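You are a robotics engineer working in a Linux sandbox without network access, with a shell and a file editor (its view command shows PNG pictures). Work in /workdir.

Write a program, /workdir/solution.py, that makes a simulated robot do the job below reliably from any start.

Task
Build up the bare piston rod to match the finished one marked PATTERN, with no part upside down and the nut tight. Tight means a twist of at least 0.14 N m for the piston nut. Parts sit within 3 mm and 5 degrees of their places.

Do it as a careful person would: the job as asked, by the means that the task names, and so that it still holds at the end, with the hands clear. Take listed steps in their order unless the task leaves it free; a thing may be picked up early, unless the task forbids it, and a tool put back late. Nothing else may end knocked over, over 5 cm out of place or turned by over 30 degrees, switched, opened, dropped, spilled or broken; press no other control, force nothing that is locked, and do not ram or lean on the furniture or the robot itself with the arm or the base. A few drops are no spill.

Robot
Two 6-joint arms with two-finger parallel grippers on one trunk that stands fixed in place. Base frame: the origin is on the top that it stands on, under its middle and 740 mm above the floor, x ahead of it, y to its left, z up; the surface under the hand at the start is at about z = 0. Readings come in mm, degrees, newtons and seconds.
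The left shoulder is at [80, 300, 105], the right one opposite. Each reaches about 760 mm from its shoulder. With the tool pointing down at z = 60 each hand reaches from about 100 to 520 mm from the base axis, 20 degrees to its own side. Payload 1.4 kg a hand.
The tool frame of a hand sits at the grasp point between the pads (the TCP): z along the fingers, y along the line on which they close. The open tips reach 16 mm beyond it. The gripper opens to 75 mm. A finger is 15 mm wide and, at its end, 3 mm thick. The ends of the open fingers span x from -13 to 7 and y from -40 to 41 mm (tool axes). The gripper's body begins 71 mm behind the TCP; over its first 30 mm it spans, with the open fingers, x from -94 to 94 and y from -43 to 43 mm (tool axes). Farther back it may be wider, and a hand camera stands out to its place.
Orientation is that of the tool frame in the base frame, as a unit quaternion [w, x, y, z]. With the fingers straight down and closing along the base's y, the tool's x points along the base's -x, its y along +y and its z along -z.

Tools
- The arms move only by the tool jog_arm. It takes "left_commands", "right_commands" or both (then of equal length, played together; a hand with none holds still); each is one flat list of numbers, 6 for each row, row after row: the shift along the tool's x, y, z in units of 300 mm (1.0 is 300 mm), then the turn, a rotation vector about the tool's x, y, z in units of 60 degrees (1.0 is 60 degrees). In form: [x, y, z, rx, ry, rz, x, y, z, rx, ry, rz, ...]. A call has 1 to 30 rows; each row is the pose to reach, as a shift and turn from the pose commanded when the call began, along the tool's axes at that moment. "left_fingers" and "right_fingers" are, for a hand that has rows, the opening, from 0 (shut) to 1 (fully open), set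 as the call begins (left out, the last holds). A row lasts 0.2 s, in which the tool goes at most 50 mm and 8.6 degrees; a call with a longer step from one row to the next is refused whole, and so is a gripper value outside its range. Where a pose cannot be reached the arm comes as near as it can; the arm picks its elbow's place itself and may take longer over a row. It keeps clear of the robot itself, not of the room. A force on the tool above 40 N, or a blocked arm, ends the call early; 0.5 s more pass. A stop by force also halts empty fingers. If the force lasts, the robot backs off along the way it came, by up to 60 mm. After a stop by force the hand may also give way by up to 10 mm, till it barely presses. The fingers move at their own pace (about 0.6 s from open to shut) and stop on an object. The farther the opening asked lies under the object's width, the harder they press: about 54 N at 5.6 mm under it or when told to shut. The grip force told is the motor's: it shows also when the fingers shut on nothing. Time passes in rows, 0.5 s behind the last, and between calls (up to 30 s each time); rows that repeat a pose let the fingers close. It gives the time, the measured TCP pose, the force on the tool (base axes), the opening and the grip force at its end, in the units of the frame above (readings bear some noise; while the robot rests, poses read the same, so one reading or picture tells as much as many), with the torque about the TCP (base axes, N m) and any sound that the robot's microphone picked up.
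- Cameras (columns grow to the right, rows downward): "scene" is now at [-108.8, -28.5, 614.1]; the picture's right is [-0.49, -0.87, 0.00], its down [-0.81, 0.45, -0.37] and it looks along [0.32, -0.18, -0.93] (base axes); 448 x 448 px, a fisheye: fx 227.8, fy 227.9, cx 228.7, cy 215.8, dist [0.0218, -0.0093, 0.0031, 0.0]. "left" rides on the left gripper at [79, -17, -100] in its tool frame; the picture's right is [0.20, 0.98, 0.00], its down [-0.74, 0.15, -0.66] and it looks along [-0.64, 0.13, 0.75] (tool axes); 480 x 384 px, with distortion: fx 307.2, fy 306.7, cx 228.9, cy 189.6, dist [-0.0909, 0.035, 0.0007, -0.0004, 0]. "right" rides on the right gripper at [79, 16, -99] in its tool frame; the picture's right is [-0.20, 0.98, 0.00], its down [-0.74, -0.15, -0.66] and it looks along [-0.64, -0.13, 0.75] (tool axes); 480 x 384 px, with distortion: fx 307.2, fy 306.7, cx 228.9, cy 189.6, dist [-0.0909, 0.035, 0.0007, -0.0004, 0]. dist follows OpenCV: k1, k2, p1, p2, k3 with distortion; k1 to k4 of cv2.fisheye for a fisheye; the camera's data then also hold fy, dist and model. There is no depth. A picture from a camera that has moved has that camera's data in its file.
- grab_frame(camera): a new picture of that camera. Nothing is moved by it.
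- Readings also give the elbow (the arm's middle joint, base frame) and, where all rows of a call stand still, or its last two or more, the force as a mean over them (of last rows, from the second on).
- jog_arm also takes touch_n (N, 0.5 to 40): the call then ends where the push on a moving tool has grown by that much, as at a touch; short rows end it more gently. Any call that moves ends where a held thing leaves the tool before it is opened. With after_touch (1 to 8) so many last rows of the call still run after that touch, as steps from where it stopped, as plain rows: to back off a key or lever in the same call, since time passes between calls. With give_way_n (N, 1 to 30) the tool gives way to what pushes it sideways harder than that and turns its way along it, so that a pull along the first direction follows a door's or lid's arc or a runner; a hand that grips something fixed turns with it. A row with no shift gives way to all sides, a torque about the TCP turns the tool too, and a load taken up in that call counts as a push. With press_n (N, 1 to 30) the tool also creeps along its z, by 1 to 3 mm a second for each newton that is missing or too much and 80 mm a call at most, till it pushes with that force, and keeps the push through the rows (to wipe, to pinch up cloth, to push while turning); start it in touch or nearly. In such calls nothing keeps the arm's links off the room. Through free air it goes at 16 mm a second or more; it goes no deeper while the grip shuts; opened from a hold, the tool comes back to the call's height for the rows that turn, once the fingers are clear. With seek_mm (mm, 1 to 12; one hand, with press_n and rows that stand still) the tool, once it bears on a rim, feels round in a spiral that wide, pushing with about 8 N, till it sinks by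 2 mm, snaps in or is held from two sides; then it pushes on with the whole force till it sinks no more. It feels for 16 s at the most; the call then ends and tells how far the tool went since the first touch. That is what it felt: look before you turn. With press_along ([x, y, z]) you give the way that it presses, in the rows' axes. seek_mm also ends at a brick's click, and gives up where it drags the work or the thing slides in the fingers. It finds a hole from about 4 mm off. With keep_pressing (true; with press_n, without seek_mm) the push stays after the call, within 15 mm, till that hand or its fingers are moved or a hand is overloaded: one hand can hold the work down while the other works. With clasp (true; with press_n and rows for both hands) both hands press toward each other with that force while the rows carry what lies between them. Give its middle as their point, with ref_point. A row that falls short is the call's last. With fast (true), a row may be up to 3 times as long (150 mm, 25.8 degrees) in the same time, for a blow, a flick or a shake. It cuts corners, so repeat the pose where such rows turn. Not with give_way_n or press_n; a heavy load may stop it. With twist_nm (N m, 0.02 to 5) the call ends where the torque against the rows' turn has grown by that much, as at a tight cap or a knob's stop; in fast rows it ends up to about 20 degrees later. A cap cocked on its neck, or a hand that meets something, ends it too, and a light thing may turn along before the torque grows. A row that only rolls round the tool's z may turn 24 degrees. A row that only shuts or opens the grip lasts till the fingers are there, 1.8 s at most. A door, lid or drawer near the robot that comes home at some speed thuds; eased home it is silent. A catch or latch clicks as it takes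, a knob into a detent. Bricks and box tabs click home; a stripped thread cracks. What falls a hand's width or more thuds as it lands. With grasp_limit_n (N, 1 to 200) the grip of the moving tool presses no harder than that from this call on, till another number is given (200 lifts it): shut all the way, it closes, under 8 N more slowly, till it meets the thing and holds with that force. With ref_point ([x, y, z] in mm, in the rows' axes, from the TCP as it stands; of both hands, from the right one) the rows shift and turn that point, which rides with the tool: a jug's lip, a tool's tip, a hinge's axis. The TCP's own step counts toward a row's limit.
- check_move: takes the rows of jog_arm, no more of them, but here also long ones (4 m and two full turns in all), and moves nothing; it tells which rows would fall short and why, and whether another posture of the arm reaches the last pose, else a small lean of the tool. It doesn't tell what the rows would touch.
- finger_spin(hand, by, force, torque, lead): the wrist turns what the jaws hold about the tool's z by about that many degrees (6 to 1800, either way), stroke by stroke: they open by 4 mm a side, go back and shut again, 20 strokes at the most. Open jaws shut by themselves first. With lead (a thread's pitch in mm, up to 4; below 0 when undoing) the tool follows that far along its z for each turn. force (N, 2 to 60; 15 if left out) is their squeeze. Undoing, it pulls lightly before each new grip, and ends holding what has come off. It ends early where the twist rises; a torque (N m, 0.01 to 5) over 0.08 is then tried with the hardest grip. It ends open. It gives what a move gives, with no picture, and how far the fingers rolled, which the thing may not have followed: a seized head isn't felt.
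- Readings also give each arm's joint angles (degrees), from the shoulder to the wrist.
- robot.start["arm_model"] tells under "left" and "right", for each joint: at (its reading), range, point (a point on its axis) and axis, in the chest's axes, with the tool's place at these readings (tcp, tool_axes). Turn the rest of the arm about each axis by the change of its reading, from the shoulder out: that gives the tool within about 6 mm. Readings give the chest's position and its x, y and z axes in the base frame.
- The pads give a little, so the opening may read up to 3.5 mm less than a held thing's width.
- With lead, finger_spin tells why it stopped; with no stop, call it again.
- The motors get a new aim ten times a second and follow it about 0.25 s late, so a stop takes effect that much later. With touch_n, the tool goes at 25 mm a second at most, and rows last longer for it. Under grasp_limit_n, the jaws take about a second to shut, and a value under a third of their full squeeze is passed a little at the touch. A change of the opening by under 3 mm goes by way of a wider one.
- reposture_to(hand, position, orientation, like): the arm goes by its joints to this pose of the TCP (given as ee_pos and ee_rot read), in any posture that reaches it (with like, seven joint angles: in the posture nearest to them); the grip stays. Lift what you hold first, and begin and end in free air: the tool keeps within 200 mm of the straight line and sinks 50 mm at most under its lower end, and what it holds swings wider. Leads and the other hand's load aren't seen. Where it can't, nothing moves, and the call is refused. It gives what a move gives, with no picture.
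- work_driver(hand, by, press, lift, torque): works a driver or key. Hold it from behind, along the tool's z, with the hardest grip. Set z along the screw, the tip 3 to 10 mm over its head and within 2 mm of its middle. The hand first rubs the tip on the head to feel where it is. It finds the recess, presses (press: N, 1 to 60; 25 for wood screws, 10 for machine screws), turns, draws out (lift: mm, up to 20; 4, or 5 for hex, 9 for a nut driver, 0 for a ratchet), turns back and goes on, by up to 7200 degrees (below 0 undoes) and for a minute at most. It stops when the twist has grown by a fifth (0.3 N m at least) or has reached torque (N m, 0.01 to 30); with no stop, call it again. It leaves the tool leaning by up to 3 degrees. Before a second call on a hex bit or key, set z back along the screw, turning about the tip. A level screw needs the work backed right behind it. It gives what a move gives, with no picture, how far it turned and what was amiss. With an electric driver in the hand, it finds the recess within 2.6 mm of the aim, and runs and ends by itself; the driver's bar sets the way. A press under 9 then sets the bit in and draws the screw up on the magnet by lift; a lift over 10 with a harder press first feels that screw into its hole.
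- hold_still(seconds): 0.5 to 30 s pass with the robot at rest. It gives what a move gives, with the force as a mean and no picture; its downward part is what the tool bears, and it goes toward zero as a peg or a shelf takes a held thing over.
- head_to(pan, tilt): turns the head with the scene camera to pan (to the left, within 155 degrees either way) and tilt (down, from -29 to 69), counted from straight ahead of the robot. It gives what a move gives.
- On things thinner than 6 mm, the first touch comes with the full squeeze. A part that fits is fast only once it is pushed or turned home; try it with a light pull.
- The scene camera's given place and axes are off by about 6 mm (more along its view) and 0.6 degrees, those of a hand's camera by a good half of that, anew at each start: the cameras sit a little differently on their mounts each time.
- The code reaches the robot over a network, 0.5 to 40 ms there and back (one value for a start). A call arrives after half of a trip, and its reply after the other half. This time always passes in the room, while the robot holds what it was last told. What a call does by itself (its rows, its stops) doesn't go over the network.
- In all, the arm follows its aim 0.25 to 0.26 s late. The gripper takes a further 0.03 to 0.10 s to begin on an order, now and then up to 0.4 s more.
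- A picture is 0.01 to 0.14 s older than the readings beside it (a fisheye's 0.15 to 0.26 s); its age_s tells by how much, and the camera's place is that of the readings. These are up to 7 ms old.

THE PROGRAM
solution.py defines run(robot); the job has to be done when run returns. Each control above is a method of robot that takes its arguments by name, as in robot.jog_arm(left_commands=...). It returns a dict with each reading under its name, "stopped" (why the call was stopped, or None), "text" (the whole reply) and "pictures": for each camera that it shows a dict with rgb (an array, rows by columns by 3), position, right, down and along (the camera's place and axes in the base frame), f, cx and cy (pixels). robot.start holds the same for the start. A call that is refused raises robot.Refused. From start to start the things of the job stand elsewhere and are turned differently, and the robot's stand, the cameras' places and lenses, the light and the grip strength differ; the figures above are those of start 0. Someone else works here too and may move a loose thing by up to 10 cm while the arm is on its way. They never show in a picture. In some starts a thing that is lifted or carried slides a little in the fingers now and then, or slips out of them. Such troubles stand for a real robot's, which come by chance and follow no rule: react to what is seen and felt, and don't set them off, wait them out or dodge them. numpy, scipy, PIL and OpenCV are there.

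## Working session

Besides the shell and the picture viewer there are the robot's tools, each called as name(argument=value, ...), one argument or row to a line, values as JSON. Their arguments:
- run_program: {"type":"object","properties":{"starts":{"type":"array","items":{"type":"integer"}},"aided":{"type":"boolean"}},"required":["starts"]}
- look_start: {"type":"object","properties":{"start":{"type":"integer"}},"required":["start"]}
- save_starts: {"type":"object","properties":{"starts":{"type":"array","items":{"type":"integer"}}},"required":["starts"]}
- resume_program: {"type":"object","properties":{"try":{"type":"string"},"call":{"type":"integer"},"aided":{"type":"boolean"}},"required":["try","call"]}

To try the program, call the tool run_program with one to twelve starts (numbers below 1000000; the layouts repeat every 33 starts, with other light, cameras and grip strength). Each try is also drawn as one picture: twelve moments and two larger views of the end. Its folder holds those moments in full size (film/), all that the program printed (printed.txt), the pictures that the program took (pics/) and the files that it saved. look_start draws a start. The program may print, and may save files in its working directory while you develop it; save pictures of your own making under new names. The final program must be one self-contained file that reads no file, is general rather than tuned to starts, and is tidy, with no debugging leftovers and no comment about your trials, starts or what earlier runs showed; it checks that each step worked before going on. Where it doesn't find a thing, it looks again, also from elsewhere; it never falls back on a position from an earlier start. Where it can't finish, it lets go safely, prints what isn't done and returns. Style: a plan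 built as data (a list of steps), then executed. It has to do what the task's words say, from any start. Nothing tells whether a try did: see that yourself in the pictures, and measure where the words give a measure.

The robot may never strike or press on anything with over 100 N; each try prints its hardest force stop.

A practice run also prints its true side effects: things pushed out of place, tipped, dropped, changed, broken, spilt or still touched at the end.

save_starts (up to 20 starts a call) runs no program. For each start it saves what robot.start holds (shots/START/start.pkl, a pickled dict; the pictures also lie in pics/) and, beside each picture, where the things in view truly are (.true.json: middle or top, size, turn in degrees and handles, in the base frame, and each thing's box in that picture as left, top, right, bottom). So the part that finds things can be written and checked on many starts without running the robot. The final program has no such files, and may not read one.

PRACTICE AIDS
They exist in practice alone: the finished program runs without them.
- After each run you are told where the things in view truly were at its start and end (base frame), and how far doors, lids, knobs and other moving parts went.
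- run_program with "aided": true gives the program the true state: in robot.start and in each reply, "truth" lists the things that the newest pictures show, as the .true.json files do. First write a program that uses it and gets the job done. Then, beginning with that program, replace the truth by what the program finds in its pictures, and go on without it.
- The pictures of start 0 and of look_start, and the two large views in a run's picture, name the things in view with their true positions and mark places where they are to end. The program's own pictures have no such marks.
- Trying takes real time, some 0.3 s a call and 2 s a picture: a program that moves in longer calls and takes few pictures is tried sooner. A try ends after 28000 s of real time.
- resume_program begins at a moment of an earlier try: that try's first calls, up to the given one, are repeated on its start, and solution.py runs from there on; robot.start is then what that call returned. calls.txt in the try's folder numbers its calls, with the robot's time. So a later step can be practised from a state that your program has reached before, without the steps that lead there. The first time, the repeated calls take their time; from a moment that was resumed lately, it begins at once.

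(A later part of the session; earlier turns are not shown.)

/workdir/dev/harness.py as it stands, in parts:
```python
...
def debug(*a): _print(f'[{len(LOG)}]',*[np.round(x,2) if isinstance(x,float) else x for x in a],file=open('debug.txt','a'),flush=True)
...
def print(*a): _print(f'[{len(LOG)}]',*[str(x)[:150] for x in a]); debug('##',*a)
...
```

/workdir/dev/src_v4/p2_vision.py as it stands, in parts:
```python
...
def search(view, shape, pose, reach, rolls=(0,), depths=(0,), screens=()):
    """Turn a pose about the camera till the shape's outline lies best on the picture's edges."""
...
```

```bash
cd /workdir; cat src/p4_motion.py src/p5_survey.py
```

```text
# ------------------------------------------------------------ room and motion

MM_PER_DEGREE = np.array([6.5, 6.5, 5.0, 4.0, 3.0, 2.0])
ROW_UNITS = np.array([300, 300, 300, 60, 60, 60])
TRANSIT_MARGIN = 28.0


def block(pose, x=0.0, half=(0, 0), radius=0.0, z=(0, 0)):
    """An upright obstacle: a rectangle, `x` ahead of `pose`, widened by `radius`."""
    return [*apply(pose, [x, 0, 0])[:2], np.radians(heading(pose)), *half, radius, *z]


ARM_BASES = [base for y in (300, -300) for base in (block(shift(60, y), half=(39, 111), z=(0, 62)),
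                                                    block(shift(54, y), radius=63, z=(0, 138)))]


def distances(blocks, centres, radii):
    """From each ball (..., n) to each block (last axis)."""
    x, y, yaw, hx, hy, radius, z0, z1 = np.transpose(blocks)
    dx, dy, z = centres[..., :1] - x, centres[..., 1:2] - y, centres[..., 2:]
    u, v = np.abs(dx * np.cos(yaw) + dy * np.sin(yaw)) - hx, np.abs(dy * np.cos(yaw) - dx * np.sin(yaw)) - hy
    flat = np.hypot(u.clip(0), v.clip(0)) + np.maximum(u, v).clip(None, 0) - radius
    high = np.maximum(z0 - z, z - z1)
    return np.hypot(flat.clip(0), high.clip(0)) + np.maximum(flat, high).clip(None, 0) - radii[:, None]


def ball_gap(centres, radii, others, other_radii):
    apart = np.sqrt(np.maximum((centres ** 2).sum(-1)[..., None] + (others ** 2).sum(-1)[..., None, :]
                               - 2 * centres @ np.swapaxes(others, -1, -2), 0))
    return (apart - radii[:, None] - other_radii).min((-1, -2))


class Room:
    """What is known of the table: the two stands, the loose parts and those on the rod."""

    def __init__(self, stand, pattern):
        self.stand, self.pattern = stand, pattern
        self.loose, self.last_seen = {}, {}
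        self.seated = []
        self.maybe_on_rod = None

    def blocks(self, without=()):
        """The obstacles; "clutter" is the layer over the table in which an unseen part may lie."""
        stand, pattern, post = self.stand, self.pattern, np.eye(4)
        found = [block(stand, half=(40, 50), z=(0, 10)), block(stand, half=(24, 20), z=(0, 44)),
                 block(pattern, -6, (46, 52), z=(0, 36)), block(pattern, radius=27, z=(0, 90)),
                 block(pattern, radius=23, z=(0, 169)), block(pattern, radius=13, z=(0, 197)),
                 block(pattern, 455, (300, 900), z=(0, 80)), block(pattern, 540, (300, 900), z=(0, 260)),
                 block(post, radius=45, z=(0, 720)), block(post, half=(30, 30), z=(0, 45)), block(post, radius=50, z=(0, 14))]
        if "table" not in without:
            found.append(block(post, half=(2000, 2000), z=(-500, 0 if "clutter" in without else 36)))
        if "rod" not in without:
            found += [block(stand, radius=10, z=(0, SHOULDER)), block(stand, radius=7, z=(0, ROD_TOP))]
            found += [block(stand, radius=p.radius, z=(p.seat - p.height / 2, p.seat + p.height / 2)) for p in self.seated]
        return np.array(found + ARM_BASES + [p.block(pose) for p, pose in self.loose.items() if p not in without])

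    def free_around(self, points, without=()):
        """The distance from points to the nearest thing on the table."""
        return distances(self.blocks(("table", *without)), np.reshape(points, (-1, 3)), np.zeros(1)).min(1)

    def in_sight(self, eyes, targets, without=()):
        """Whether the lines from eyes to targets are free, but for things that stand at the target."""
        eyes, targets = np.broadcast_arrays(np.atleast_2d(eyes), targets)
        blocks = self.blocks(("table", *without))
        room = distances(blocks, np.linspace(eyes, 0.1 * eyes + 0.9 * targets, 30), np.zeros(1)).min(0)
        return np.all((room > 8) | (np.linalg.norm(blocks[:, :2] - targets[:, None, :2], axis=2) < 10), 1)

    def forget(self, part):
        if part in self.loose:
            self.last_seen[part] = self.loose.pop(part)[:3, 3]


class Arm:
    """One arm: what its readings truly mean, where it can go, and how it gets there."""

    def __init__(self, rig, side):
        self.rig, self.side = rig, side
        self.sign = 1 if side == "left" else -1
        self.limits = np.delete(rig.robot.start["arm_model"][side]["range"], 2, 0).T
        self.limits[:, 0], self.limits[0, 2] = BASE_RANGE, LEAST_ELBOW
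        self.given_mount = inv(self.read_pose) @ View(rig.robot.start["pictures"][side]).given_pose
        self.mount, self.offsets = self.given_mount, np.zeros(6)
        self.rest = shift(230, self.sign * 420, 250) @ aim(self.sign * 35, 35)
        self.part, self.width, self.held, self.stance = None, 0.0, np.eye(4), np.eye(4)
        self.shunned = []

    def reading(self, name):
        return self.rig.state[f"{self.side}_{name}"]

    @property
    def other(self):
        return self.rig.arms[SIDES[1 - SIDES.index(self.side)]]

    @property
    def gap(self):
        return self.reading("finger_gap")

    @property
    def lost_grip(self):
        return self.gap < self.width - 5

    @property
    def read_pose(self):
        T = shift(*self.reading("ee_pos"))
        T[:3, :3] = Rotation.from_quat(np.roll(self.reading("ee_rot"), -1)).as_matrix()
        return T

    @property
    def read_joints(self):
        return np.delete(self.reading("joint angles"), 2)

    @property
    def joints(self):
        return self.read_joints + self.offsets + sag(self.sign, self.read_joints)

    @property
    def pose(self):
        return self.tool_at(self.joints) @ inv(self.tool_at(self.read_joints)) @ self.read_pose

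    @property
    def load(self):
        """The held part's balls in the tool frame."""
        if self.part is None:
            return ()
        balls = self.part.balls()
        return np.c_[apply(self.held, balls[:, :3]), balls[:, 3]]

    def tool_at(self, q):
        return link_frames(self.sign, q)[3]

    def joints_for(self, poses):
        return joint_angles(self.sign, poses)

    def slack(self, q):
        """Degrees left before a joint stop or a posture that was not reached; negative where out of reach."""
        least = np.minimum(q - self.offsets - self.limits[0], self.limits[1] + self.offsets - q).min(-1)
        least = np.minimum(least, (wrist_reach(q) - LEAST_REACH) / 4)
        for posture in self.shunned:
            least = np.minimum(least, 3 * (np.linalg.norm(q - posture, axis=-1) - 12))
        return np.nan_to_num(least, nan=-90)

    def clearance(self, q, gap=None, without=(), loaded=True, other=None):
        """The least distance between this arm, at joint angles (n, 6), and anything else."""
        q, gap = np.nan_to_num(q), self.gap if gap is None else gap
        centres, radii = arm_balls(self.sign, q, gap, self.load if loaded else ())
        as_read, sizes = arm_balls(self.sign, q - self.offsets, gap)    # the robot keeps off its bases by its readings
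        least = distances(self.rig.room.blocks(without), centres[:, UPPER_BALLS:], radii[UPPER_BALLS:]).min((1, 2))
        least = np.minimum(least, distances(ARM_BASES, as_read[:, LINK_BALLS:], sizes[LINK_BALLS:]).min((1, 2)) - 2)
        least = np.minimum(least, (centres[..., 2] - radii)[:, UPPER_BALLS:BULKY_BALLS].min(1))
        least = np.minimum(least, ball_gap(centres[:, LINK_BALLS:], radii[LINK_BALLS:], centres[:, :4], radii[:4]) + 5)
        if "other arm" not in without:
            arm = self.other
            balls = arm_balls(arm.sign, arm.joints, arm.gap, arm.load) if other is None else arm_balls(arm.sign, other, 75)
            least = np.minimum(least, ball_gap(centres, radii, *balls))
        return least

    def comfort(self, ways, gap, without=()):
        """Rates ways (n, steps, 4, 4) by their joint slack and clearance, the other arm resting; negative: no go."""
        q = self.joints_for(ways)
        slack = np.where(np.abs(np.diff(q, axis=1)).max((1, 2), initial=0) < 100, self.slack(q).min(1), -90)
        rating = np.minimum(slack - 1.5, 0)
        free = np.flatnonzero(slack > 1.5)
        if len(free):
            room = self.clearance(q[free].reshape(-1, 6), gap, without, False, self.joints_for_rest_of_other())
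            room = room.reshape(len(free), -1).min(1) - 3
            rating[free] = np.where(room > 0, 2 / (1 / np.minimum(slack[free] - 1.5, 15) + 1 / room.clip(1e-6, 20)), room)
        return rating

    def joints_for_rest_of_other(self):
        return self.other.joints_for(self.other.rest)

    def route(self, goal):
        """Joint angles to pass on the way to `goal`: the shortest way that keeps well clear."""
        start, rng = self.joints, self.rig.rng
        floor = min(*self.clearance(np.array([start, goal])), 12.0) - 2
        for count in (130, 260, 400):
            along = rng.random((4 * count, 1)).clip(0.25, 0.75) * 2 - 0.5
            scatter = rng.normal(size=(4 * count, 6)) * rng.uniform(10, 1.3 * count, (4 * count, 1)) / MM_PER_DEGREE
            nodes = start + along * (goal - start) + scatter
            nodes = nodes[self.slack(nodes) > 3]
            room = self.clearance(nodes)
            nodes = nodes[room > floor + 4][np.argsort(-np.minimum(room[room > floor + 4], TRANSIT_MARGIN), kind="stable")]
            way = self.way_through(np.vstack([start, goal, rng.permutation(nodes[:2 * count])[:count]]), floor)
            if way is not None:
                return way
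        raise NoWay(f"the {self.side} arm finds no clear way")

    def way_through(self, nodes, floor):
        """The cheapest way from the first node to the second; legs are tested only when they come in question."""
        lengths = np.linalg.norm((nodes[:, None] - nodes) * MM_PER_DEGREE, axis=2)
        costs, tested, best = lengths + 40, set(), (1e6, None)
        for _ in range(250):
            total, before = dijkstra(costs, indices=0, return_predecessors=True)
            if total[1] * 1.05 > best[0]:
                break
            way = [1]
            while way[0] != 0:
                way.insert(0, before[way[0]])
            for i, j in set(zip(way, way[1:])) - tested:
                leg = np.linspace(nodes[i], nodes[j], 3 + int(lengths[i, j] / 14))
                room = self.clearance(leg)
                pinch = np.mean((1 - room / TRANSIT_MARGIN).clip(0) ** 2)
                barred = room.min() < floor or wrist_reach(leg).min() < min(*wrist_reach(leg[[0, -1]]), LEAST_REACH)
                costs[i, j] = costs[j, i] = costs[i, j] + 12 * pinch * lengths[i, j] + 1e7 * barred
                tested |= {(i, j), (j, i)}
            best = min(best, (costs[way[:-1], way[1:]].sum(), nodes[way[1:]]), key=lambda option: option[0])
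        return best[1]

    def jog(self, poses, **options):
        """Run through true poses, one for each row; gives the reason if the robot stopped early."""
        q = self.joints_for(np.asarray(poses))
        if np.isnan(q).any():
            raise Trouble(f"the {self.side} hand cannot reach that far")
        read = self.tool_at(q - self.offsets - sag(self.sign, q - self.offsets))
        while len(read):
            read = np.concatenate([line_of(self.read_pose, read[0], 16), read[1:]])
            if self.send(to_vector(inv(self.read_pose) @ read[:30]) / ROW_UNITS, **options):
                break
            read = read[30:]
        return self.rig.state["stopped"]

    def send(self, rows, **options):
        return self.rig.call("jog_arm", **{f"{self.side}_commands": np.ravel(rows).tolist()}, **options)["stopped"]

    def glide(self, pose, step=8.0):
        """Go to a pose in a straight line."""
        stopped = self.jog(line_of(self.pose, pose, step))
        if stopped:
            raise Trouble(f"the {self.side} arm was stopped: {stopped}")

    def settle(self, pose, within=0.8, tries=5):
        """Go to a pose and take out what the soft joints leave over."""
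        for _ in range(tries):
            self.glide(pose)
            if self.miss(pose) < within or np.linalg.norm(self.reading("force")) > 15:
                break
        self.expect(pose, 4)

    def miss(self, pose):
        return np.linalg.norm(to_vector(inv(pose) @ self.pose).reshape(2, 3), axis=1).max()

    def expect(self, pose, within):
        if self.miss(pose) > within:
            self.shunned = self.shunned[-2:] + [self.joints_for(pose)]
            raise Trouble(f"the {self.side} hand fell short by {self.miss(pose):.0f} mm")

    def press_down(self, force, **options):
        """Press straight down, then ease off so that the arm does not spring."""
        down = (-self.pose[2, :3]).tolist()
        self.send(np.zeros((5, 6)), press_n=force, press_along=down, **options)
        debug("      pressed", self.pose[:3, 3], self.reading("force"), (self.rig.state["stopped"] or "")[27:90])
        self.send(np.zeros((8, 6)), press_n=1, press_along=down)
        debug("      eased", self.pose[:3, 3], self.reading("force"))

    def withdraw(self):
        """Leave a tight place by the straight way that gains the most room."""
        pose, best = self.pose, (self.clearance(self.joints[None])[0], None)
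        if best[0] > 15:
            return
        for direction in unit([UP, UP - pose[:3, 2], -pose[:3, 2]]):
            way = shift(*np.outer(direction, np.arange(0, 181, 6))) @ pose
            q = self.joints_for(way)
            room = np.minimum(self.clearance(q), TRANSIT_MARGIN)
            room[np.maximum.accumulate((room < np.maximum.accumulate(room) - 4) | (self.slack(q) < -1))] = -99
            if room.max() > best[0] + 4:
                best = room.max(), way[room.argmax()]
        if best[1] is not None:
            self.glide(best[1], 6)

    def travel(self, pose, fingers=None):
        """Go to a pose by a clear way."""
        goal = self.joints_for(pose)
        if self.slack(goal) < 0:
            raise NoWay(f"the {self.side} hand cannot reach that pose")
        if fingers is not None and abs(fingers - self.gap) > 3:
            self.set_fingers(fingers)
        pace = 42.0 if self.part is None else 30.0
        way, here = [], self.joints
        for there in self.route(goal):
            fine = self.tool_at(np.linspace(here, there, 21))
            steps = to_vector(inv(fine[:-1]) @ fine[1:])
            size = 20 * max(np.linalg.norm(steps[:, :3], axis=1).max() / pace, np.linalg.norm(steps[:, 3:], axis=1).max() / 7)
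            speeds = np.ones(int(size) + 2)
            speeds[[0, -1]] = 0.5
            way += [here + (there - here) * share for share in np.cumsum(speeds) / speeds.sum()]
            here = there
        stopped = self.jog(self.tool_at(np.array(way)))
        if stopped:
            raise Trouble(f"the {self.side} arm was stopped on its way: {stopped}")
        self.expect(pose, 25)

    def park(self):
        if np.abs(to_vector(inv(self.rest) @ self.pose)).max() > 20:
            self.travel(self.rest)

    def set_fingers(self, opening, squeeze=200):
        self.send(np.zeros((1, 6)), grasp_limit_n=squeeze, **{f"{self.side}_fingers": float(opening / FULL_OPENING)})

    def look(self):
        view = View(self.rig.picture(self.side), self.pose @ self.mount)
        hand = Shape(1)
        for body in [FINGER_HULL * [1, s, 1] + [0, s * self.gap / 2, 0] for s in (-1, 1)] + [RACK_HULL]:
            view.cover(body, self.pose, 7)
            hand.hull(body)
        view.screens.append((hand, self.pose))
        self.rig.eyes.append(view.pose[:3, 3])
        return view

    def viewpoints(self, target, distance, elevation, without=()):
        """Poses, with their joint angles, from which the camera sees the target within these ranges."""
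        rng, n = self.rig.rng, 3000
        poses = aim(rng.uniform(-180, 180, n), rng.uniform(-45, 60, n)) @ turn("z", rng.uniform(-25, 25, n))
        cameras = poses @ self.mount
        sight = unit(cameras[:, :3, 2] - 0.25 * cameras[:, :3, 1])
        eyes = target - sight * rng.uniform(*distance, (n, 1))
        poses[:, :3, 3] = eyes - cameras[:, :3, 3]
        q = self.joints_for(poses)
        steep = np.degrees(np.arcsin(-sight[:, 2]))
        good = np.flatnonzero((self.slack(q) > 5) & (steep > elevation[0]) & (steep < elevation[1]))[:400]
        if len(good):
            good = good[(self.clearance(q[good], FULL_OPENING, other=self.joints_for_rest_of_other()) > 35)
                        & self.rig.room.in_sight(eyes[good], target, without)]
        return poses[good], q[good]


class Rig:
    """The robot with its latest readings."""

    def __init__(self, robot):
        self.robot, self.state = robot, robot.start
        self.arms = {side: Arm(self, side) for side in SIDES}
        self.rng = np.random.default_rng(0)
        self.room = self.calibration = None
        self.eyes = []

    def call(self, control, **arguments):
        try:
            self.state = getattr(self.robot, control)(**arguments)
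        except self.robot.Refused as refusal:
            raise Trouble(f"the robot refused a move: {refusal}") from refusal
        return self.state

    def holder(self, part):
        return next((arm for arm in self.arms.values() if arm.part is part), None)

    def picture(self, camera):
        return self.robot.grab_frame(camera=camera)["pictures"][camera]


# ---------------------------------------------------- calibration and searching

STAND = stand_shape(3)


class Calibration:
    """The stand's place and each arm's joint offsets and camera mount that best explain all sights of the stand."""
    SPREAD = np.r_[20, 20, 3, np.tile([1.5, 0.7, 0.7, 2, 2, 3, 3, 3, 3, 0.4, 0.4, 0.4], 2)]
    FLOOR = np.diag(np.array([0.5, 0.5, 0.5, 0.1, 0.1, 0.1]) ** 2)

    def __init__(self, rig):
        self.rig, self.rough = rig, rig.room.stand
        self.values = np.zeros(len(self.SPREAD))
        self.sights = {arm: [] for arm in rig.arms.values()}

    def unpack(self, values):
        stand = self.rough @ shift(*values[:2]) @ turn("z", values[2])
        return stand, [(arm, own[:6], arm.given_mount @ to_pose(own[6:]))
                       for arm, own in zip(self.sights, values[3:].reshape(2, 12))]

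    def misfit(self, values):
        stand, arms = self.unpack(values)
        terms = [values / self.SPREAD]
        for arm, offsets, mount in arms:
            if self.sights[arm]:
                q, rounding, seen, weight = map(np.array, zip(*self.sights[arm]))
                off = to_vector(inv(arm.tool_at(q + offsets) @ rounding @ mount @ seen) @ stand)
                terms.append((weight @ off[..., None]).ravel())
        return np.concatenate(terms)

    def add(self, arm, view, fit):
        self.sights[arm].append((arm.joints - arm.offsets, inv(arm.tool_at(arm.read_joints)) @ arm.read_pose,
                                 inv(view.pose) @ fit.pose, np.linalg.cholesky(inv(fit.covariance + self.FLOOR)).T))
        self.values = least_squares(self.misfit, self.values, loss="soft_l1", f_scale=3).x
        self.rig.room.stand, arms = self.unpack(self.values)
        for arm, offsets, mount in arms:
            arm.offsets, arm.mount = offsets, mount


def look_over_table(rig, pan=0.0):
    if abs(rig.state["head pan, tilt"][0] - pan) + abs(rig.state["head pan, tilt"][1] - 62) > 2:
        rig.call("head_to", pan=pan, tilt=62)
    return View(rig.picture("scene"))


def find_the_stands(rig):
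    for pan in (0, -30, 30):
        view = look_over_table(rig, pan)
        try:
            stand, pattern = find_stands(view)
        except Trouble:
            continue
        stand = fit_edges([view], stand_shape(4), stand, (10, 10, 0.1, 0.1, 0.1, 6), (2, 1.5, 1.5)).pose
        rig.room = Room(shift(*stand[:2, 3]) @ turn("z", heading(stand)), pattern)
        rig.calibration = Calibration(rig)
        return
    raise Trouble("the rod and the PATTERN are not both in view")


def calibrate(rig, side, count=7):
    """Look at the stand from postures that differ as much as they can."""
    arm = rig.arms[side]
    arm.other.park()
    sights = rig.calibration.sights[arm]
    poses, joints = arm.viewpoints(rig.room.stand[:3, 3] + 70 * UP, (200, 300), (25, 90))
    apart = 1000 - np.linalg.norm(joints - arm.joints, axis=1)
    for _ in range(min(2 * count, len(poses))):
        choice = apart.argmax()
        apart = np.minimum(apart, np.linalg.norm((joints - joints[choice]) * [1, 1, 1, 1, 1, 0.5], axis=1))
        try:
            arm.travel(poses[choice], FULL_OPENING)
        except NoWay:
            continue
        view = arm.look()
        start = search(view, STAND, rig.room.stand, 55, (-6, -3, 0, 3, 6), (-15, 0, 15))
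        fit = fit_edges([view], STAND, start, (30, 30, 30, 8, 8, 8), (5, 4, 3, 2, 1.5, 1.5))
        if fit.quality > 0.55:
            rig.calibration.add(arm, view, fit)
        if len(sights) >= count:
            return
    raise Trouble(f"the {arm.side} camera does not see the stand well")


def view_of(rig, target, distance, elevation, without=()):
    """A free hand's picture of a point, from about this elevation and from a new side; None if no hand gets there."""
    options = []
    for arm in rig.arms.values():
        if arm.part is None:
            poses, joints = arm.viewpoints(target, distance, (0.6 * elevation, 1.5 * elevation), without)
            eyes = (poses @ arm.mount)[:, :3, 3]
            steep = np.degrees(np.arcsin(unit(eyes - target)[:, 2]))
            costs = np.linalg.norm((joints - arm.joints) * MM_PER_DEGREE, axis=1)
            costs += 12 * abs(steep - elevation) - arm.sign * target[1]
            costs += sum(6 * (100 - np.linalg.norm(eyes - eye, axis=1)).clip(0) for eye in rig.eyes[-3:])
            options += [(costs[i], arm, poses[i]) for i in np.argsort(costs)[:2]]
    for _, arm, pose in sorted(options, key=lambda option: option[0]):
        try:
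            arm.other.park()
            arm.travel(pose, FULL_OPENING)
        except NoWay:
            continue
        return arm.look()
    return None


def well_seen(room, view, points, radius, without=()):
    """Whether things of this radius at these places on the table would show whole, near and from above."""
    points, eye = np.reshape(points, (-1, 3)), view.pose[:3, 3]
    around = points[:, None] + np.c_[polygon(radius, 8), np.zeros(8)]
    return ((np.linalg.norm(eye - points, axis=1) < 340) & (unit(eye - points)[:, 2] > 0.6)
            & view.shows(view.project(around)).all(1) & room.in_sight(eye, points, without))


def notice(rig, view, wanted=()):
    """Note the loose parts that a hand's picture shows, and forget those that have gone; wanted ones may lie on their side."""
    def may_lie_at(point):
        if part in room.loose and np.linalg.norm(point - room.loose[part][:3, 3]) < 30:
            return True
        return (room.free_around(point * [1, 1, 0], (part,))[0] > part.height / 3
                and well_seen(room, view, point, 0.7 * part.radius, (part,))[0])

    room, rated, found = rig.room, [], {}
    for score, part, top in sightings(view):
        if score > 0.6 and part not in room.seated and well_seen(room, view, top, 1, PARTS)[0]:
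            fit = standing(view, part, top)
            rated.append((score * fit.quality * (fit.seen > 0.8), part, fit.pose))
    for merit, part, pose in sorted(rated, key=lambda rating: -rating[0]):
        if merit > 0.36 and part not in found and all(np.linalg.norm((pose - other)[:2, 3]) > 20 for other in found.values()):
            found[part] = pose
    for part, pose in room.loose.items():
        if part not in found and view.shows(view.project(pose[:3, 3])):
            fit = refit(view, part, pose)
            debug("still there", part.name, fit.quality, fit.seen, (fit.pose - room.loose[part])[:3, 3])
            if fit.quality > (0.48 if on_end(pose) else 0.55) and fit.seen > 0.7:
                found[part] = fit.pose
    room.loose.update(found)
    for part in [part for part in PARTS if part not in found]:
        due = part in room.loose and well_seen(room, view, room.loose[part][:3, 3], part.radius + 8, (part,))[0]
        pose = find_tumbled(view, part, may_lie_at) if due or part in wanted else None
        if pose is not None:
            found[part] = room.loose[part] = pose
        elif due:
            room.forget(part)
    return found


def hints(rig, missing):
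    """Places where the head's camera shows something like a missing part, the likeliest first."""
    for arm in rig.arms.values():
        arm.park()
    view, room = look_over_table(rig), rig.room
    for arm in rig.arms.values():
        centres, radii = arm_balls(arm.sign, arm.joints, arm.gap)
        view.cover_balls(centres, 0.7 * radii)
    places = []
    for score, _, top in sorted(sightings(view), key=lambda s: -s[0] - 0.15 * (s[1] in missing)):
        known = places + [pose[:3, 3] for pose in room.loose.values()]
        if score > 0.5 and room.free_around(top, PARTS)[0] > 0 and all(np.linalg.norm((top - place)[:2]) > 30 for place in known):
            places.append(top)
    return places[:len(missing) + 2]


def find_parts(rig, wanted=PARTS):
    """Look where the head's camera hints, then all over the table in widening circles, till these parts are found."""
    room = rig.room

    def missing():
        return [part for part in wanted if part not in room.loose]

    if not missing():
        return
    unseen = np.array(list(itertools.product(range(-40, 641, 40), range(-640, 641, 40), [15.0])))
    unseen = unseen[(room.free_around(unseen) > 10) & (np.hypot(unseen[:, 0] - 60, np.abs(unseen[:, 1]) - 300) < 620)]
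    places = hints(rig, missing())
    while missing() and len(unseen):
        if places:
            place = places.pop(0)
        else:
            nearest = np.linalg.norm(unseen - room.last_seen.get(missing()[0], room.stand[:3, 3]), axis=1).argmin()
            apart = np.linalg.norm(unseen - unseen[nearest], axis=1)
            place, unseen = unseen[apart < 100].mean(0), unseen[apart > 45]
        view = view_of(rig, np.r_[place[:2], 15], (200, 260), 82, PARTS)
        if view:
            notice(rig, view, [part for part in missing() if part in room.last_seen or not places])
            unseen = unseen[~well_seen(room, view, unseen, 35)]
        places = [place for place in places if room.free_around(place)[0] > 0]
    if missing():
        raise Lost("not found: " + ", ".join(part.name for part in missing()))
```

```bash
cd /workdir; for f in runs/0{16,17,18,19,20,21,23,24,25}_*/debug.txt; do grep -B2 -A1 "nut at" $f | sed "s|^|$(echo $f | cut -d/ -f2) |" ; done | cut -c1-260 | head -60
```

```text
019_start47 [215] in hand nut 40.02 40.02 [ 0.   0.1 -0.2] 0.1 18.2 [('nut', 280.0, -25.0, 199.0, 0)]
019_start47 [215] again 0.75 [ 0.7 -0.2 -0.4 -0.1  0.  -0.2] [ 0.8 -0.9 -0.7 -0.1]
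019_start47 [215]    nut at 3.64 [  0.8  -0.9 194. ]
019_start47 [216] ## put the nut on the rod: the nut does not go onto the rod
019_start47 --
019_start47 [232] in hand nut 39.22 39.22 [-0.6 -0.1  0.5] 0.1 18.2 [('nut', 280.0, -25.0, 199.0, 0)]
019_start47 [232] again 0.78 [ 1.2 -1.1 -0.7 -0.1  0.  -0.3] [-0.  -0.3 -0.9 -0.1]
019_start47 [232]    nut at 2.71 [ -0.   -0.3 193.4]
019_start47 [233]    let go 2.56 [0.6, 0.6, 0.8] [('nut', 280.0, -25.0, 199.0, 0)]
019_start49 [317] in hand nut 42.56 42.56 [ 0.8  0.1 -1. ] 0.0 18.2 [('nut', 230.0, -75.0, 199.0, 0)]
019_start49 [317] again 0.66 [-0.3  0.4 -0.4  0.  -0.   0.1] [-0.1 -0.  -0.  -0. ]
019_start49 [317]    nut at -0.63 [ -0.1  -0.  189.7]
019_start49 [318]    let go -1.13 [-0.2, 0.7, 0.7] [('nut', 230.0, -75.0, 199.0, 0)]
019_start50 [225] in hand nut 48.79 48.79 [ 0.5  0.1 -0.7] 0.1 18.2 [('nut', 330.0, 25.0, 199.0, 0)]
019_start50 [225] again 0.65 [ 0.5 -0.5  0.   0.  -0.1 -0.1] [-0.4  0.4  0.1 -0. ]
019_start50 [225]    nut at 0.77 [ -0.4   0.4 190.8]
019_start50 [226]    let go 0.88 [-1.3, 0.1, 0.6] [('nut', 330.0, 25.0, 199.0, 0)]
019_start63 [221] in hand nut 49.62 49.62 [ 0.5 -0.1 -0.5] 0.1 18.2 [('nut', 230.0, -25.0, 199.0, 0)]
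019_start63 [221] again 0.74 [-0.5 -0.6  0.   0.  -0.  -0. ] [0.2 0.2 0.2 0.4]
019_start63 [221]    nut at 0.24 [  0.2   0.2 190.2]
019_start63 [222]    let go 0.14 [1.1, -0.7, 0.6] [('nut', 230.0, -25.0, 199.0, 0)]
019_start86 [212] in hand nut 51.09 51.09 [ 0.3  0.  -0.5] 0.1 18.2 [('nut', 230.0, -25.0, 199.0, 0)]
019_start86 [212] again 0.66 [ 0.8 -0.  -0.2 -0.1  0.1 -0. ] [-0.3  0.3 -0.3 -0.4]
019_start86 [212]    nut at 0.44 [ -0.3   0.3 190.6]
019_start86 [213]    let go -0.51 [-0.5, -0.7, -0.8] [('nut', 230.0, -25.0, 199.0, 0)]
019_start89 [254] in hand nut 33.32 32.8 [-0.1 -0.   0.7] 3.0 18.1 [('nut', 286.0, 39.0, 199.0, 0)]
019_start89 [254] again 0.74 [ 0.1 -0.3  0.2  0.3  0.  -0. ] [ 0.4  1.1 -1.7 -2.7]
019_start89 [254]    nut at 0.35 [  0.4   1.1 190.1]
019_start89 [255]    let go 0.53 [0.0, 0.6, -0.1] [('nut', 286.0, 39.0, 199.0, 0)]
019_start90 [221] in hand nut 43.96 43.96 [ 1.4  0.3 -2. ] 0.0 18.0 [('nut', 280.0, 25.0, 199.0, 0)]
019_start90 [221] again 0.74 [-0.3  0.  -0.4 -0.1 -0.1 -0.1] [ 0.1 -0.3  0.1 -0.4]
019_start90 [221]    nut at 1.83 [  0.1  -0.3 192.2]
019_start90 [222]    let go 1.84 [0.1, -0.7, -0.8] [('nut', 280.0, 25.0, 199.0, 0)]
019_start91 [262] in hand nut 43.91 43.91 [-0.7 -0.   0.9] 0.0 18.0 [('nut', 280.0, -25.0, 199.0, 0)]
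019_start91 [262] again 0.71 [ 0.2  0.   0.1  0.   0.  -0.1] [ 0.1  0.5 -0.3 -0.3]
019_start91 [262]    nut at 1.63 [  0.1   0.5 191.6]
019_start91 [263]    let go 1.72 [-0.7, -0.3, 0.1] [('nut', 280.0, -25.0, 199.0, 0)]
019_start92 [325] in hand nut 41.82 41.82 [ 0.6  0.  -0.8] 0.1 18.1 [('nut', 330.0, 25.0, 199.0, 0)]
019_start92 [325] again 0.68 [-0.1 -0.3  0.1  0.3  0.3 -0. ] [-0.5  1.  -0.4  0.1]
019_start92 [325]    nut at 2.02 [ -0.5   1.  192. ]
019_start92 [326]    let go 1.8 [0.7, 1.2, 0.6] [('nut', 330.0, 25.0, 199.0, 0)]
019_start94 [234] in hand nut 51.64 51.64 [ 0.1 -0.1 -0.2] 0.0 18.2 [('nut', 380.0, 74.0, 203.0, 1)]
019_start94 [234] again 0.65 [-0.  -0.5 -0.1  0.1  0.2  0.1] [-0.2 -1.3 -0.3  1. ]
019_start94 [234]    nut at 1.3 [ -0.2  -1.3 191.4]
019_start94 [235]    let go -0.4 [0.7, 0.9, 0.1] [('nut', 380.0, 75.0, 199.0, 0)]
019_start95 [232] in hand nut 43.68 43.68 [ 0.5  0.3 -0.5] 0.0 18.1 [('nut', 330.0, 25.0, 199.0, 0)]
019_start95 [232] again 0.75 [-0.6 -0.   0.  -0.1  0.   0.1] [ 0.1 -0.1  0.1  0.2]
019_start95 [232]    nut at -0.54 [  0.1  -0.1 189.4]
019_start95 [233]    let go -0.54 [0.2, 0.1, 1.0] [('nut', 330.0, 25.0, 199.0, 0)]
020_start88 [188] in hand nut 44.49 44.49 [ 0.5  0.1 -0.8] 0.0 18.2 [('nut', 330.0, 25.0, 199.0, 0)]
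020_start88 [188] again 0.7 [ 0.1 -0.2 -0.2  0.1 -0.  -0.1] [-0.4  0.  -0.1  0.3]
020_start88 [188]    nut at -0.0 [ -0.4   0.  190.2]
020_start88 [189]    let go -0.65 [0.1, -0.4, -0.5] [('nut', 330.0, 25.0, 199.0, 0)]
021_start45 [265] in hand nut 46.32 44.45 [ 0.9 -0.2 -0.7] 3.0 18.2 [('nut', 380.0, 75.0, 199.0, 0)]
021_start45 [265] again 0.75 [-0.5 -0.6 -0.1  0.1  0.  -0.2] [ 1.2  0.8 -3.1 -0.7]
021_start45 [265]    nut at 0.78 [  1.2   0.8 190.9]
021_start45 [266] ## put the nut on the rod: the nut does not go onto the rod
021_start45 --
021_start45 [281] in hand nut 53.51 53.51 [ 0.3 -0.  -0.6] 0.1 18.2 [('nut', 380.0, 75.0, 199.0, 0)]
021_start45 [281] again 0.69 [ 0.1  0.1 -0.4  0.1  0.1  0.1] [ 0.8  0.4 -0.7  0.1]
```

```bash
cd /workdir; cat > dev/t65.py <<'E'
import glob,re
rows=[]
for f in sorted(glob.glob('runs/0*_start*/debug.txt')):
    L=open(f).read().split('\n')
    for i,l in enumerate(L):
        if 'nut at' in l:
            m=re.search(r"nut at (\S+) \[\s*(\S+)\s+(\S+)\s+(\S+)\s*\]",l)
            if not m: continue
            h=float(m[1]); off=(float(m[2])**2+float(m[3])**2)**.5
            t=None;gap=None
            for k in range(i-1,max(i-4,0),-1):
                mm=re.search(r"(\d+\.\d) \[\('nut', (\S+), (\S+), (\S+), (\d+)\)",L[k])
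                if mm and 'in hand' in L[k]: t=(float(mm[4]),int(mm[5]),float(mm[2]),float(mm[3]));gap=mm[1];break
            push=[L[k] for k in range(max(i-5,0),i) if 'push' in L[k]]
            pm=re.search(r"push (\S+) (\S+)",push[-1]) if push else None
            nxt=L[i+1]
            after=re.search(r"\('nut', (\S+), (\S+), (\S+), (\d+)\)",nxt)
            print(f.split('/')[1], 'h %.1f off %.1f seenz %.1f'%(h,off,float(m[4])-190), 'true',t,'gap',gap,'push h',pm and pm[2], 'stop' if push and 'touch' in push[-1] or (push and 'push' in push[-1][20:]) else '', '->', after and after.groups())
E
python dev/t65.py; grep -B4 -A2 "nut at" runs/025_start37/debug.txt | cut -c1-250 | head -40
```

```text
019_start47 h 3.6 off 1.2 seenz 4.0 true (199.0, 0, 280.0, -25.0) gap 18.2 push h 3.45  -> None
019_start47 h 2.7 off 0.3 seenz 3.4 true (199.0, 0, 280.0, -25.0) gap 18.2 push h 3.35  -> ('280.0', '-25.0', '199.0', '0')
019_start49 h -0.6 off 0.1 seenz -0.3 true (199.0, 0, 230.0, -75.0) gap 18.2 push h -1.85  -> ('230.0', '-75.0', '199.0', '0')
019_start50 h 0.8 off 0.6 seenz 0.8 true (199.0, 0, 330.0, 25.0) gap 18.2 push h -0.12  -> ('330.0', '25.0', '199.0', '0')
019_start63 h 0.2 off 0.3 seenz 0.2 true (199.0, 0, 230.0, -25.0) gap 18.2 push h -0.48  -> ('230.0', '-25.0', '199.0', '0')
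019_start86 h 0.4 off 0.4 seenz 0.6 true (199.0, 0, 230.0, -25.0) gap 18.2 push h -0.14  -> ('230.0', '-25.0', '199.0', '0')
019_start89 h 0.3 off 1.2 seenz 0.1 true (199.0, 0, 286.0, 39.0) gap 18.1 push h 0.97  -> ('286.0', '39.0', '199.0', '0')
019_start90 h 1.8 off 0.3 seenz 2.2 true (199.0, 0, 280.0, 25.0) gap 18.0 push h -0.63  -> ('280.0', '25.0', '199.0', '0')
019_start91 h 1.6 off 0.5 seenz 1.6 true (199.0, 0, 280.0, -25.0) gap 18.0 push h 2.71  -> ('280.0', '-25.0', '199.0', '0')
019_start92 h 2.0 off 1.1 seenz 2.0 true (199.0, 0, 330.0, 25.0) gap 18.1 push h 1.03  -> ('330.0', '25.0', '199.0', '0')
019_start94 h 1.3 off 1.3 seenz 1.4 true (203.0, 1, 380.0, 74.0) gap 18.2 push h 1.03  -> ('380.0', '75.0', '199.0', '0')
019_start95 h -0.5 off 0.1 seenz -0.6 true (199.0, 0, 330.0, 25.0) gap 18.1 push h -1.26  -> ('330.0', '25.0', '199.0', '0')
020_start88 h -0.0 off 0.4 seenz 0.2 true (199.0, 0, 330.0, 25.0) gap 18.2 push h -0.95  -> ('330.0', '25.0', '199.0', '0')
021_start45 h 0.8 off 1.4 seenz 0.9 true (199.0, 0, 380.0, 75.0) gap 18.2 push h -0.23  -> None
021_start45 h 3.0 off 0.9 seenz 3.4 true (199.0, 0, 380.0, 75.0) gap 18.2 push h 2.35  -> None
021_start45 h 0.7 off 0.2 seenz 0.9 true (199.0, 0, 380.0, 75.0) gap 18.2 push h 0.31  -> ('380.0', '75.0', '199.0', '0')
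021_start48 h -0.9 off 0.6 seenz -1.4 true (199.0, 0, 330.0, -125.0) gap 18.2 push h -2.6  -> ('330.0', '-125.0', '199.0', '0')
021_start52 h -1.3 off 0.4 seenz -1.0 true (199.0, 0, 280.0, -175.0) gap 18.2 push h -1.87  -> ('280.0', '-175.0', '199.0', '0')
021_start56 h 3.3 off 1.3 seenz 3.7 true (203.0, 1, 286.0, 40.0) gap 18.0 push h 2.85  -> None
021_start56 h 0.5 off 0.8 seenz 0.6 true (199.0, 0, 286.0, 39.0) gap 18.0 push h 0.1  -> ('286.0', '39.0', '199.0', '0')
021_start58 h 1.7 off 0.2 seenz 2.1 true (199.0, 0, 280.0, -25.0) gap 18.1 push h 1.43  -> ('280.0', '-25.0', '199.0', '0')
021_start59 h 1.8 off 2.5 seenz 2.7 true (203.0, 1, 332.0, 24.0) gap 18.0 push h 1.87  -> None
021_start59 h 0.4 off 0.4 seenz 0.7 true (199.0, 0, 330.0, 25.0) gap 18.0 push h 0.02  -> ('330.0', '25.0', '199.0', '0')
021_start62 h 3.1 off 3.3 seenz 3.4 true (203.0, 1, 333.0, 24.0) gap 18.2 push h 3.0  -> None
021_start62 h 0.0 off 0.6 seenz 0.2 true (199.0, 0, 330.0, 25.0) gap 18.2 push h -0.55  -> ('330.0', '25.0', '199.0', '0')
023_start34 h 1.1 off 0.4 seenz 0.9 true (199.0, 0, 330.0, 25.0) gap 18.2 push h -1.17  -> ('330.0', '25.0', '199.0', '0')
023_start35 h -2.7 off 1.5 seenz -2.8 true (199.0, 0, 380.0, -25.0) gap 18.2 push h -2.46  -> None
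023_start35 h 0.4 off 0.2 seenz 0.4 true (203.0, 1, 382.0, -24.0) gap 18.2 push h 0.09  -> ('380.0', '-25.0', '199.0', '0')
023_start36 h 2.2 off 1.1 seenz 2.6 true (202.0, 1, 331.0, 25.0) gap 18.3 push h 1.69  -> ('330.0', '25.0', '199.0', '0')
023_start37 h 0.4 off 0.4 seenz 1.0 true (199.0, 0, 330.0, -25.0) gap 18.2 push h 0.06  -> ('330.0', '-25.0', '199.0', '0')
023_start41 h -1.0 off 0.5 seenz -0.9 true (201.0, 2, 380.0, -25.0) gap 18.4 push h -1.92  -> ('380.0', '-25.0', '199.0', '0')
023_start44 h -0.8 off 0.8 seenz -0.6 true (203.0, 1, 330.0, -74.0) gap 18.2 push h -0.96  -> ('330.0', '-75.0', '199.0', '0')
023_start47 h 3.6 off 0.9 seenz 4.4 true (199.0, 0, 280.0, -25.0) gap 18.2 push h 3.37  -> None
023_start47 h 3.0 off 0.6 seenz 3.8 true (199.0, 0, 280.0, -25.0) gap 18.2 push h 3.39  -> ('280.0', '-25.0', '199.0', '0')
023_start58 h 3.7 off 0.7 seenz 3.9 true (202.0, 0, 281.0, -25.0) gap 18.1 push h 3.35  -> None
023_start58 h 1.2 off 0.4 seenz 1.2 true (199.0, 0, 280.0, -25.0) gap 18.1 push h 0.86  -> ('280.0', '-25.0', '199.0', '0')
023_start59 h 1.6 off 0.8 seenz 2.2 true (202.0, 0, 331.0, 25.0) gap 18.0 push h 1.73  -> ('330.0', '25.0', '199.0', '0')
023_start60 h 0.4 off 0.6 seenz 1.1 true (199.0, 0, 330.0, -175.0) gap 18.3 push h 0.81  -> ('330.0', '-175.0', '199.0', '0')
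024_start34 h 3.0 off 3.7 seenz 2.9 true (204.0, 5, 333.0, 27.0) gap 20.8 push h 3.05  -> None
024_start34 h 3.5 off 1.1 seenz 3.4 true (203.0, 4, 331.0, 25.0) gap 20.8 push h 3.67  -> None
024_start34 h 0.7 off 0.6 seenz 0.6 true (199.0, 0, 330.0, 25.0) gap 20.8 push h -0.15  -> ('330.0', '25.0', '199.0', '0')
024_start38 h 4.3 off 1.3 seenz 4.1 true (203.0, 4, 230.0, -76.0) gap 18.1 push h 3.7  -> None
024_start38 h 0.4 off 1.0 seenz 0.1 true (199.0, 0, 230.0, -75.0) gap 18.1 push h 0.59  -> ('230.0', '-75.0', '199.0', '0')
024_start42 h -1.2 off 0.9 seenz -1.2 true (199.0, 0, 330.0, 25.0) gap 17.9 push h -0.94  -> ('330.0', '25.0', '199.0', '0')
024_start45 h 4.2 off 0.9 seenz 4.4 true (203.0, 4, 379.0, 75.0) gap 20.8 push h 3.96  -> None
024_start45 h 3.4 off 1.0 seenz 3.4 true (203.0, 4, 380.0, 74.0) gap 20.8 push h 3.32  -> None
024_start45 h 3.7 off 0.9 seenz 3.8 true (203.0, 3, 378.0, 74.0) gap 20.8 push h 2.8  -> None
024_start45 h -1.2 off 1.0 seenz -1.1 true (199.0, 0, 380.0, 75.0) gap 20.8 push h -0.45  -> ('380.0', '75.0', '199.0', '0')
024_start46 h 4.7 off 0.7 seenz 4.7 true (203.0, 3, 330.0, -74.0) gap 20.6 push h 4.51  -> None
024_start46 h -0.2 off 2.5 seenz -0.5 true (199.0, 0, 330.0, -75.0) gap 20.6 push h 1.57  -> None
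024_start46 h 0.6 off 0.4 seenz 0.6 true (199.0, 0, 330.0, -75.0) gap 20.6 push h 0.94  -> ('330.0', '-75.0', '199.0', '0')
024_start61 h -0.3 off 0.8 seenz 0.0 true (199.0, 180, 380.0, 75.0) gap 18.0 push h 0.61  -> ('380.0', '75.0', '199.0', '180')
025_start34 h -0.1 off 0.6 seenz 0.1 true (199.0, 180, 330.0, 25.0) gap 20.8 push h -0.41  -> None
025_start37 h -2.3 off 2.5 seenz -2.4 true (199.0, 0, 330.0, -25.0) gap 20.7 push h -0.81  -> None
025_start37 h -2.7 off 3.4 seenz -2.7 true (199.0, 0, 330.0, -25.0) gap 20.7 push h -0.96  -> None
025_start37 h -2.0 off 2.2 seenz -2.0 true (199.0, 0, 330.0, -25.0) gap 20.7 push h -0.99  -> None
025_start37 h -1.9 off 2.3 seenz -1.9 true (199.0, 0, 330.0, -25.0) gap 20.7 push h -0.95  -> None
025_start37 h -1.7 off 2.1 seenz -1.7 true (199.0, 0, 330.0, -25.0) gap 20.7 push h -0.78  -> None
025_start37 h -0.4 off 1.4 seenz -0.5 true (200.0, 2, 330.0, -25.0) gap 20.7 push h -0.34  -> None
025_start37 h -1.3 off 2.2 seenz -1.3 true (199.0, 0, 330.0, -25.0) gap 20.7 push h -0.05  -> None
025_start37 h -1.8 off 2.4 seenz -1.8 true (199.0, 0, 330.0, -25.0) gap 20.7 push h -0.64  -> None
025_start37 h 0.5 off 1.9 seenz 0.4 true (201.0, 3, 330.0, -25.0) gap 20.7 push h 0.26  -> None
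025_start37 h 1.9 off 1.6 seenz 2.0 true (203.0, 3, 329.0, -24.0) gap 20.7 push h 2.23  -> None
025_start37 h -1.9 off 2.4 seenz -1.8 true (199.0, 0, 330.0, -25.0) gap 20.7 push h -0.79  -> None
025_start37 h 0.4 off 1.5 seenz 0.5 true (201.0, 2, 330.0, -25.0) gap 20.7 push h 0.39  -> None
025_start37 h -2.9 off 2.9 seenz -2.8 true (199.0, 0, 330.0, -25.0) gap 20.7 push h -1.23  -> None
025_start37 h -3.0 off 3.1 seenz -3.0 true (199.0, 0, 330.0, -25.0) gap 20.7 push h -1.35  -> None
025_start37 h 2.0 off 1.6 seenz 1.8 true (202.0, 4, 330.0, -23.0) gap 20.7 push h 1.96  -> None
025_start39 h -1.4 off 0.6 seenz -1.5 true (199.0, 180, 286.0, 39.0) gap 20.7 push h -1.56  -> ('286.0', '39.0', '199.0', '180')
025_start43 h 4.5 off 0.9 seenz 4.6 true (203.0, 176, 280.0, 24.0) gap 18.1 push h 4.36  -> None
025_start43 h 3.7 off 0.9 seenz 3.6 true (203.0, 177, 280.0, 24.0) gap 18.1 push h 3.56  -> None
025_start43 h 0.8 off 0.5 seenz 0.5 true (199.0, 180, 280.0, 25.0) gap 18.1 push h 1.08  -> None
025_start49 h 1.4 off 0.9 seenz 1.4 true (203.0, 1, 231.0, -77.0) gap 20.7 push h 1.86  -> ('230.0', '-75.0', '199.0', '0')
025_start50 h -0.4 off 2.1 seenz -0.4 true (199.0, 180, 330.0, 25.0) gap 20.8 push h 1.71  -> None
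025_start50 h 2.3 off 1.6 seenz 2.4 true (203.0, 179, 331.0, 25.0) gap 20.8 push h 2.18  -> None
025_start50 h -1.2 off 1.6 seenz -1.1 true (199.0, 180, 330.0, 25.0) gap 20.8 push h 0.18  -> None
025_start50 h 3.0 off 1.0 seenz 3.2 true (203.0, 178, 331.0, 25.0) gap 20.8 push h 3.04  -> None
025_start50 h 4.3 off 2.9 seenz 4.4 true (203.0, 177, 333.0, 24.0) gap 20.8 push h 3.68  -> None
025_start50 h -1.0 off 1.7 seenz -1.0 true (199.0, 180, 330.0, 25.0) gap 20.8 push h 0.55  -> None
025_start50 h 3.6 off 0.8 seenz 3.7 true (203.0, 177, 331.0, 25.0) gap 20.8 push h 3.62  -> None
025_start50 h -0.6 off 2.4 seenz -0.8 true (199.0, 180, 330.0, 25.0) gap 20.8 push h 1.17  -> None
025_start50 h -0.2 off 1.1 seenz -0.1 true (199.0, 180, 330.0, 25.0) gap 20.8 push h 0.56  -> None
025_start62 h -2.2 off 1.4 seenz -2.2 true (199.0, 180, 330.0, 25.0) gap 20.8 push h -1.27  -> ('330.0', '25.0', '199.0', '180')
[388] again 0.67 [ 0.9  0.5  0.2  1.1 -0.  -0.3] [-1.6 -0.4  0.   1.1]
[394]    push -2.0 -0.81 [ 0.5  0.5 -0.1 -0.1] [0.2, 2.7, 1.4]  [('nut', 330.0, -25.0, 199.0, 0)]
[395] in hand nut 56.78 56.78 [-0.9 -0.2  1.8] 0.0 20.7 [('nut', 330.0, -25.0, 199.0, 0)]
[395] again 0.7 [-1.5 -0.4  0.   0.4 -0.2 -0. ] [ 2.5 -0.3  0.3  0.5]
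[395]    nut at -2.31 [  2.5  -0.3 187.6]
[396] ## put the nut on the rod: the nut does not go onto the rod
[396]    trouble Trouble [('gland', 330.0, -25.0, 70.0, 0), ('stop ', 330.0, -25.0, 103.0, 180), ('pisto', 330.0, -25.0, 155.0, 180), ('cushi', 330.0, -25.0, 174.0, 0), ('nut', 329.0, -23.0, 215.0, 1)] 
--
[404] again 0.45 [-0.1  1.9 -0.  -0.4 -0.2  0. ] [-0.4 -2.2 -0.  -0.4]
[406]    push -2.0 -0.96 [-0.2  1.   0.6  0.6] [2.3, -3.6, 1.5]  [('nut', 330.0, -25.0, 199.0, 0)]
[407] in hand nut 56.1 56.1 [-1.  -0.2  2. ] 0.0 20.7 [('nut', 330.0, -25.0, 199.0, 0)]
[407] again 0.49 [-1.2  0.3 -0.  -0.1 -0.3  0. ] [ 3.1 -1.3 -0.1 -0.9]
[407]    nut at -2.69 [  3.1  -1.3 187.3]
[408] ## put the nut on the rod: the nut does not go onto the rod
[408]    trouble Trouble [('gland', 330.0, -25.0, 70.0, 0), ('stop ', 330.0, -25.0, 103.0, 180), ('pisto', 330.0, -25.0, 155.0, 180), ('cushi', 330.0, -25.0, 174.0, 0), ('nut', 327.0, -22.0, 213.0, 1)] 
--
[416] again 0.73 [ 1.3 -0.2 -0.   0.1 -0.1 -0.2] [-1.6  0.   0.1  0.2]
[422]    push -2.0 -0.99 [-0.2  0.1 -0.2 -0.2] [1.7, 0.5, 2.4]  [('nut', 330.0, -25.0, 199.0, 0)]
[423] in hand nut 56.75 56.75 [-0.6 -0.2  1.1] 0.0 20.7 [('nut', 330.0, -25.0, 199.0, 0)]
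[423] again 0.69 [-1.1  0.1  0.   0.2 -0.3 -0. ] [ 2.2 -0.2  0.4  0.5]
[423]    nut at -1.98 [  2.2  -0.2 188. ]
[424] ## put the nut on the rod: the nut does not go onto the rod
[424]    trouble Trouble [('gland', 330.0, -25.0, 70.0, 0), ('stop ', 330.0, -25.0, 103.0, 180), ('pisto', 330.0, -25.0, 155.0, 180), ('cushi', 330.0, -25.0, 174.0, 0), ('nut', 329.0, -25.0, 213.0, 1)] 
--
[432] again 0.71 [ 1.2 -0.4 -0.   0.  -0.1 -0.1] [-1.1 -0.1  0.3 -0. ]
[435]    push -2.0 -0.95 [-0.1 -0.7  0.3 -0.3] [0.2, 2.9, 2.6]  [('nut', 330.0, -25.0, 199.0, 0)]
[436] in hand nut 56.24 56.24 [-0.6 -0.1  1.1] 0.0 20.7 [('nut', 330.0, -25.0, 199.0, 0)]
[436] again 0.68 [-1.7  0.7 -0.1  0.1 -0.3  0. ] [ 2.3 -0.  -0.1  0.3]
[436]    nut at -1.92 [  2.3  -0.  188.1]
[437] ## put the nut on the rod: the nut does not go onto the rod
[437]    trouble Trouble [('gland', 330.0, -25.0, 70.0, 0), ('stop ', 330.0, -25.0, 103.0, 180), ('pisto', 330.0, -25.0, 155.0, 180), ('cushi', 330.0, -25.0, 174.0, 0), ('nut', 330.0, -25.0, 214.0, 0)] 
--
[448] again 0.71 [-0.   0.2 -0.  -0.1 -0.1 -0.1] [ 0.2  0.4  0.3 -0.1]
[453]    push -2.0 -0.78 [-0.5  0.2 -0.2  0. ] [1.7, 0.3, -0.5]  [('nut', 330.0, -25.0, 199.0, 0)]
[454] in hand nut 55.65 55.65 [-0.6 -0.1  1. ] 0.0 20.7 [('nut', 330.0, -25.0, 199.0, 0)]
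[454] again 0.68 [-0.9  0.1 -0.   0.2 -0.3 -0. ] [ 2.1 -0.2  0.5  0.2]
[454]    nut at -1.69 [  2.1  -0.2 188.3]
[455] ## put the nut on the rod: the nut does not go onto the rod
[455]    trouble Trouble [('gland', 330.0, -25.0, 70.0, 0), ('stop ', 330.0, -25.0, 103.0, 180), ('pisto', 330.0, -25.0, 155.0, 180), ('cushi', 330.0, -25.0, 174.0, 0), ('nut', 330.0, -25.0, 213.0, 1)] 
--
```

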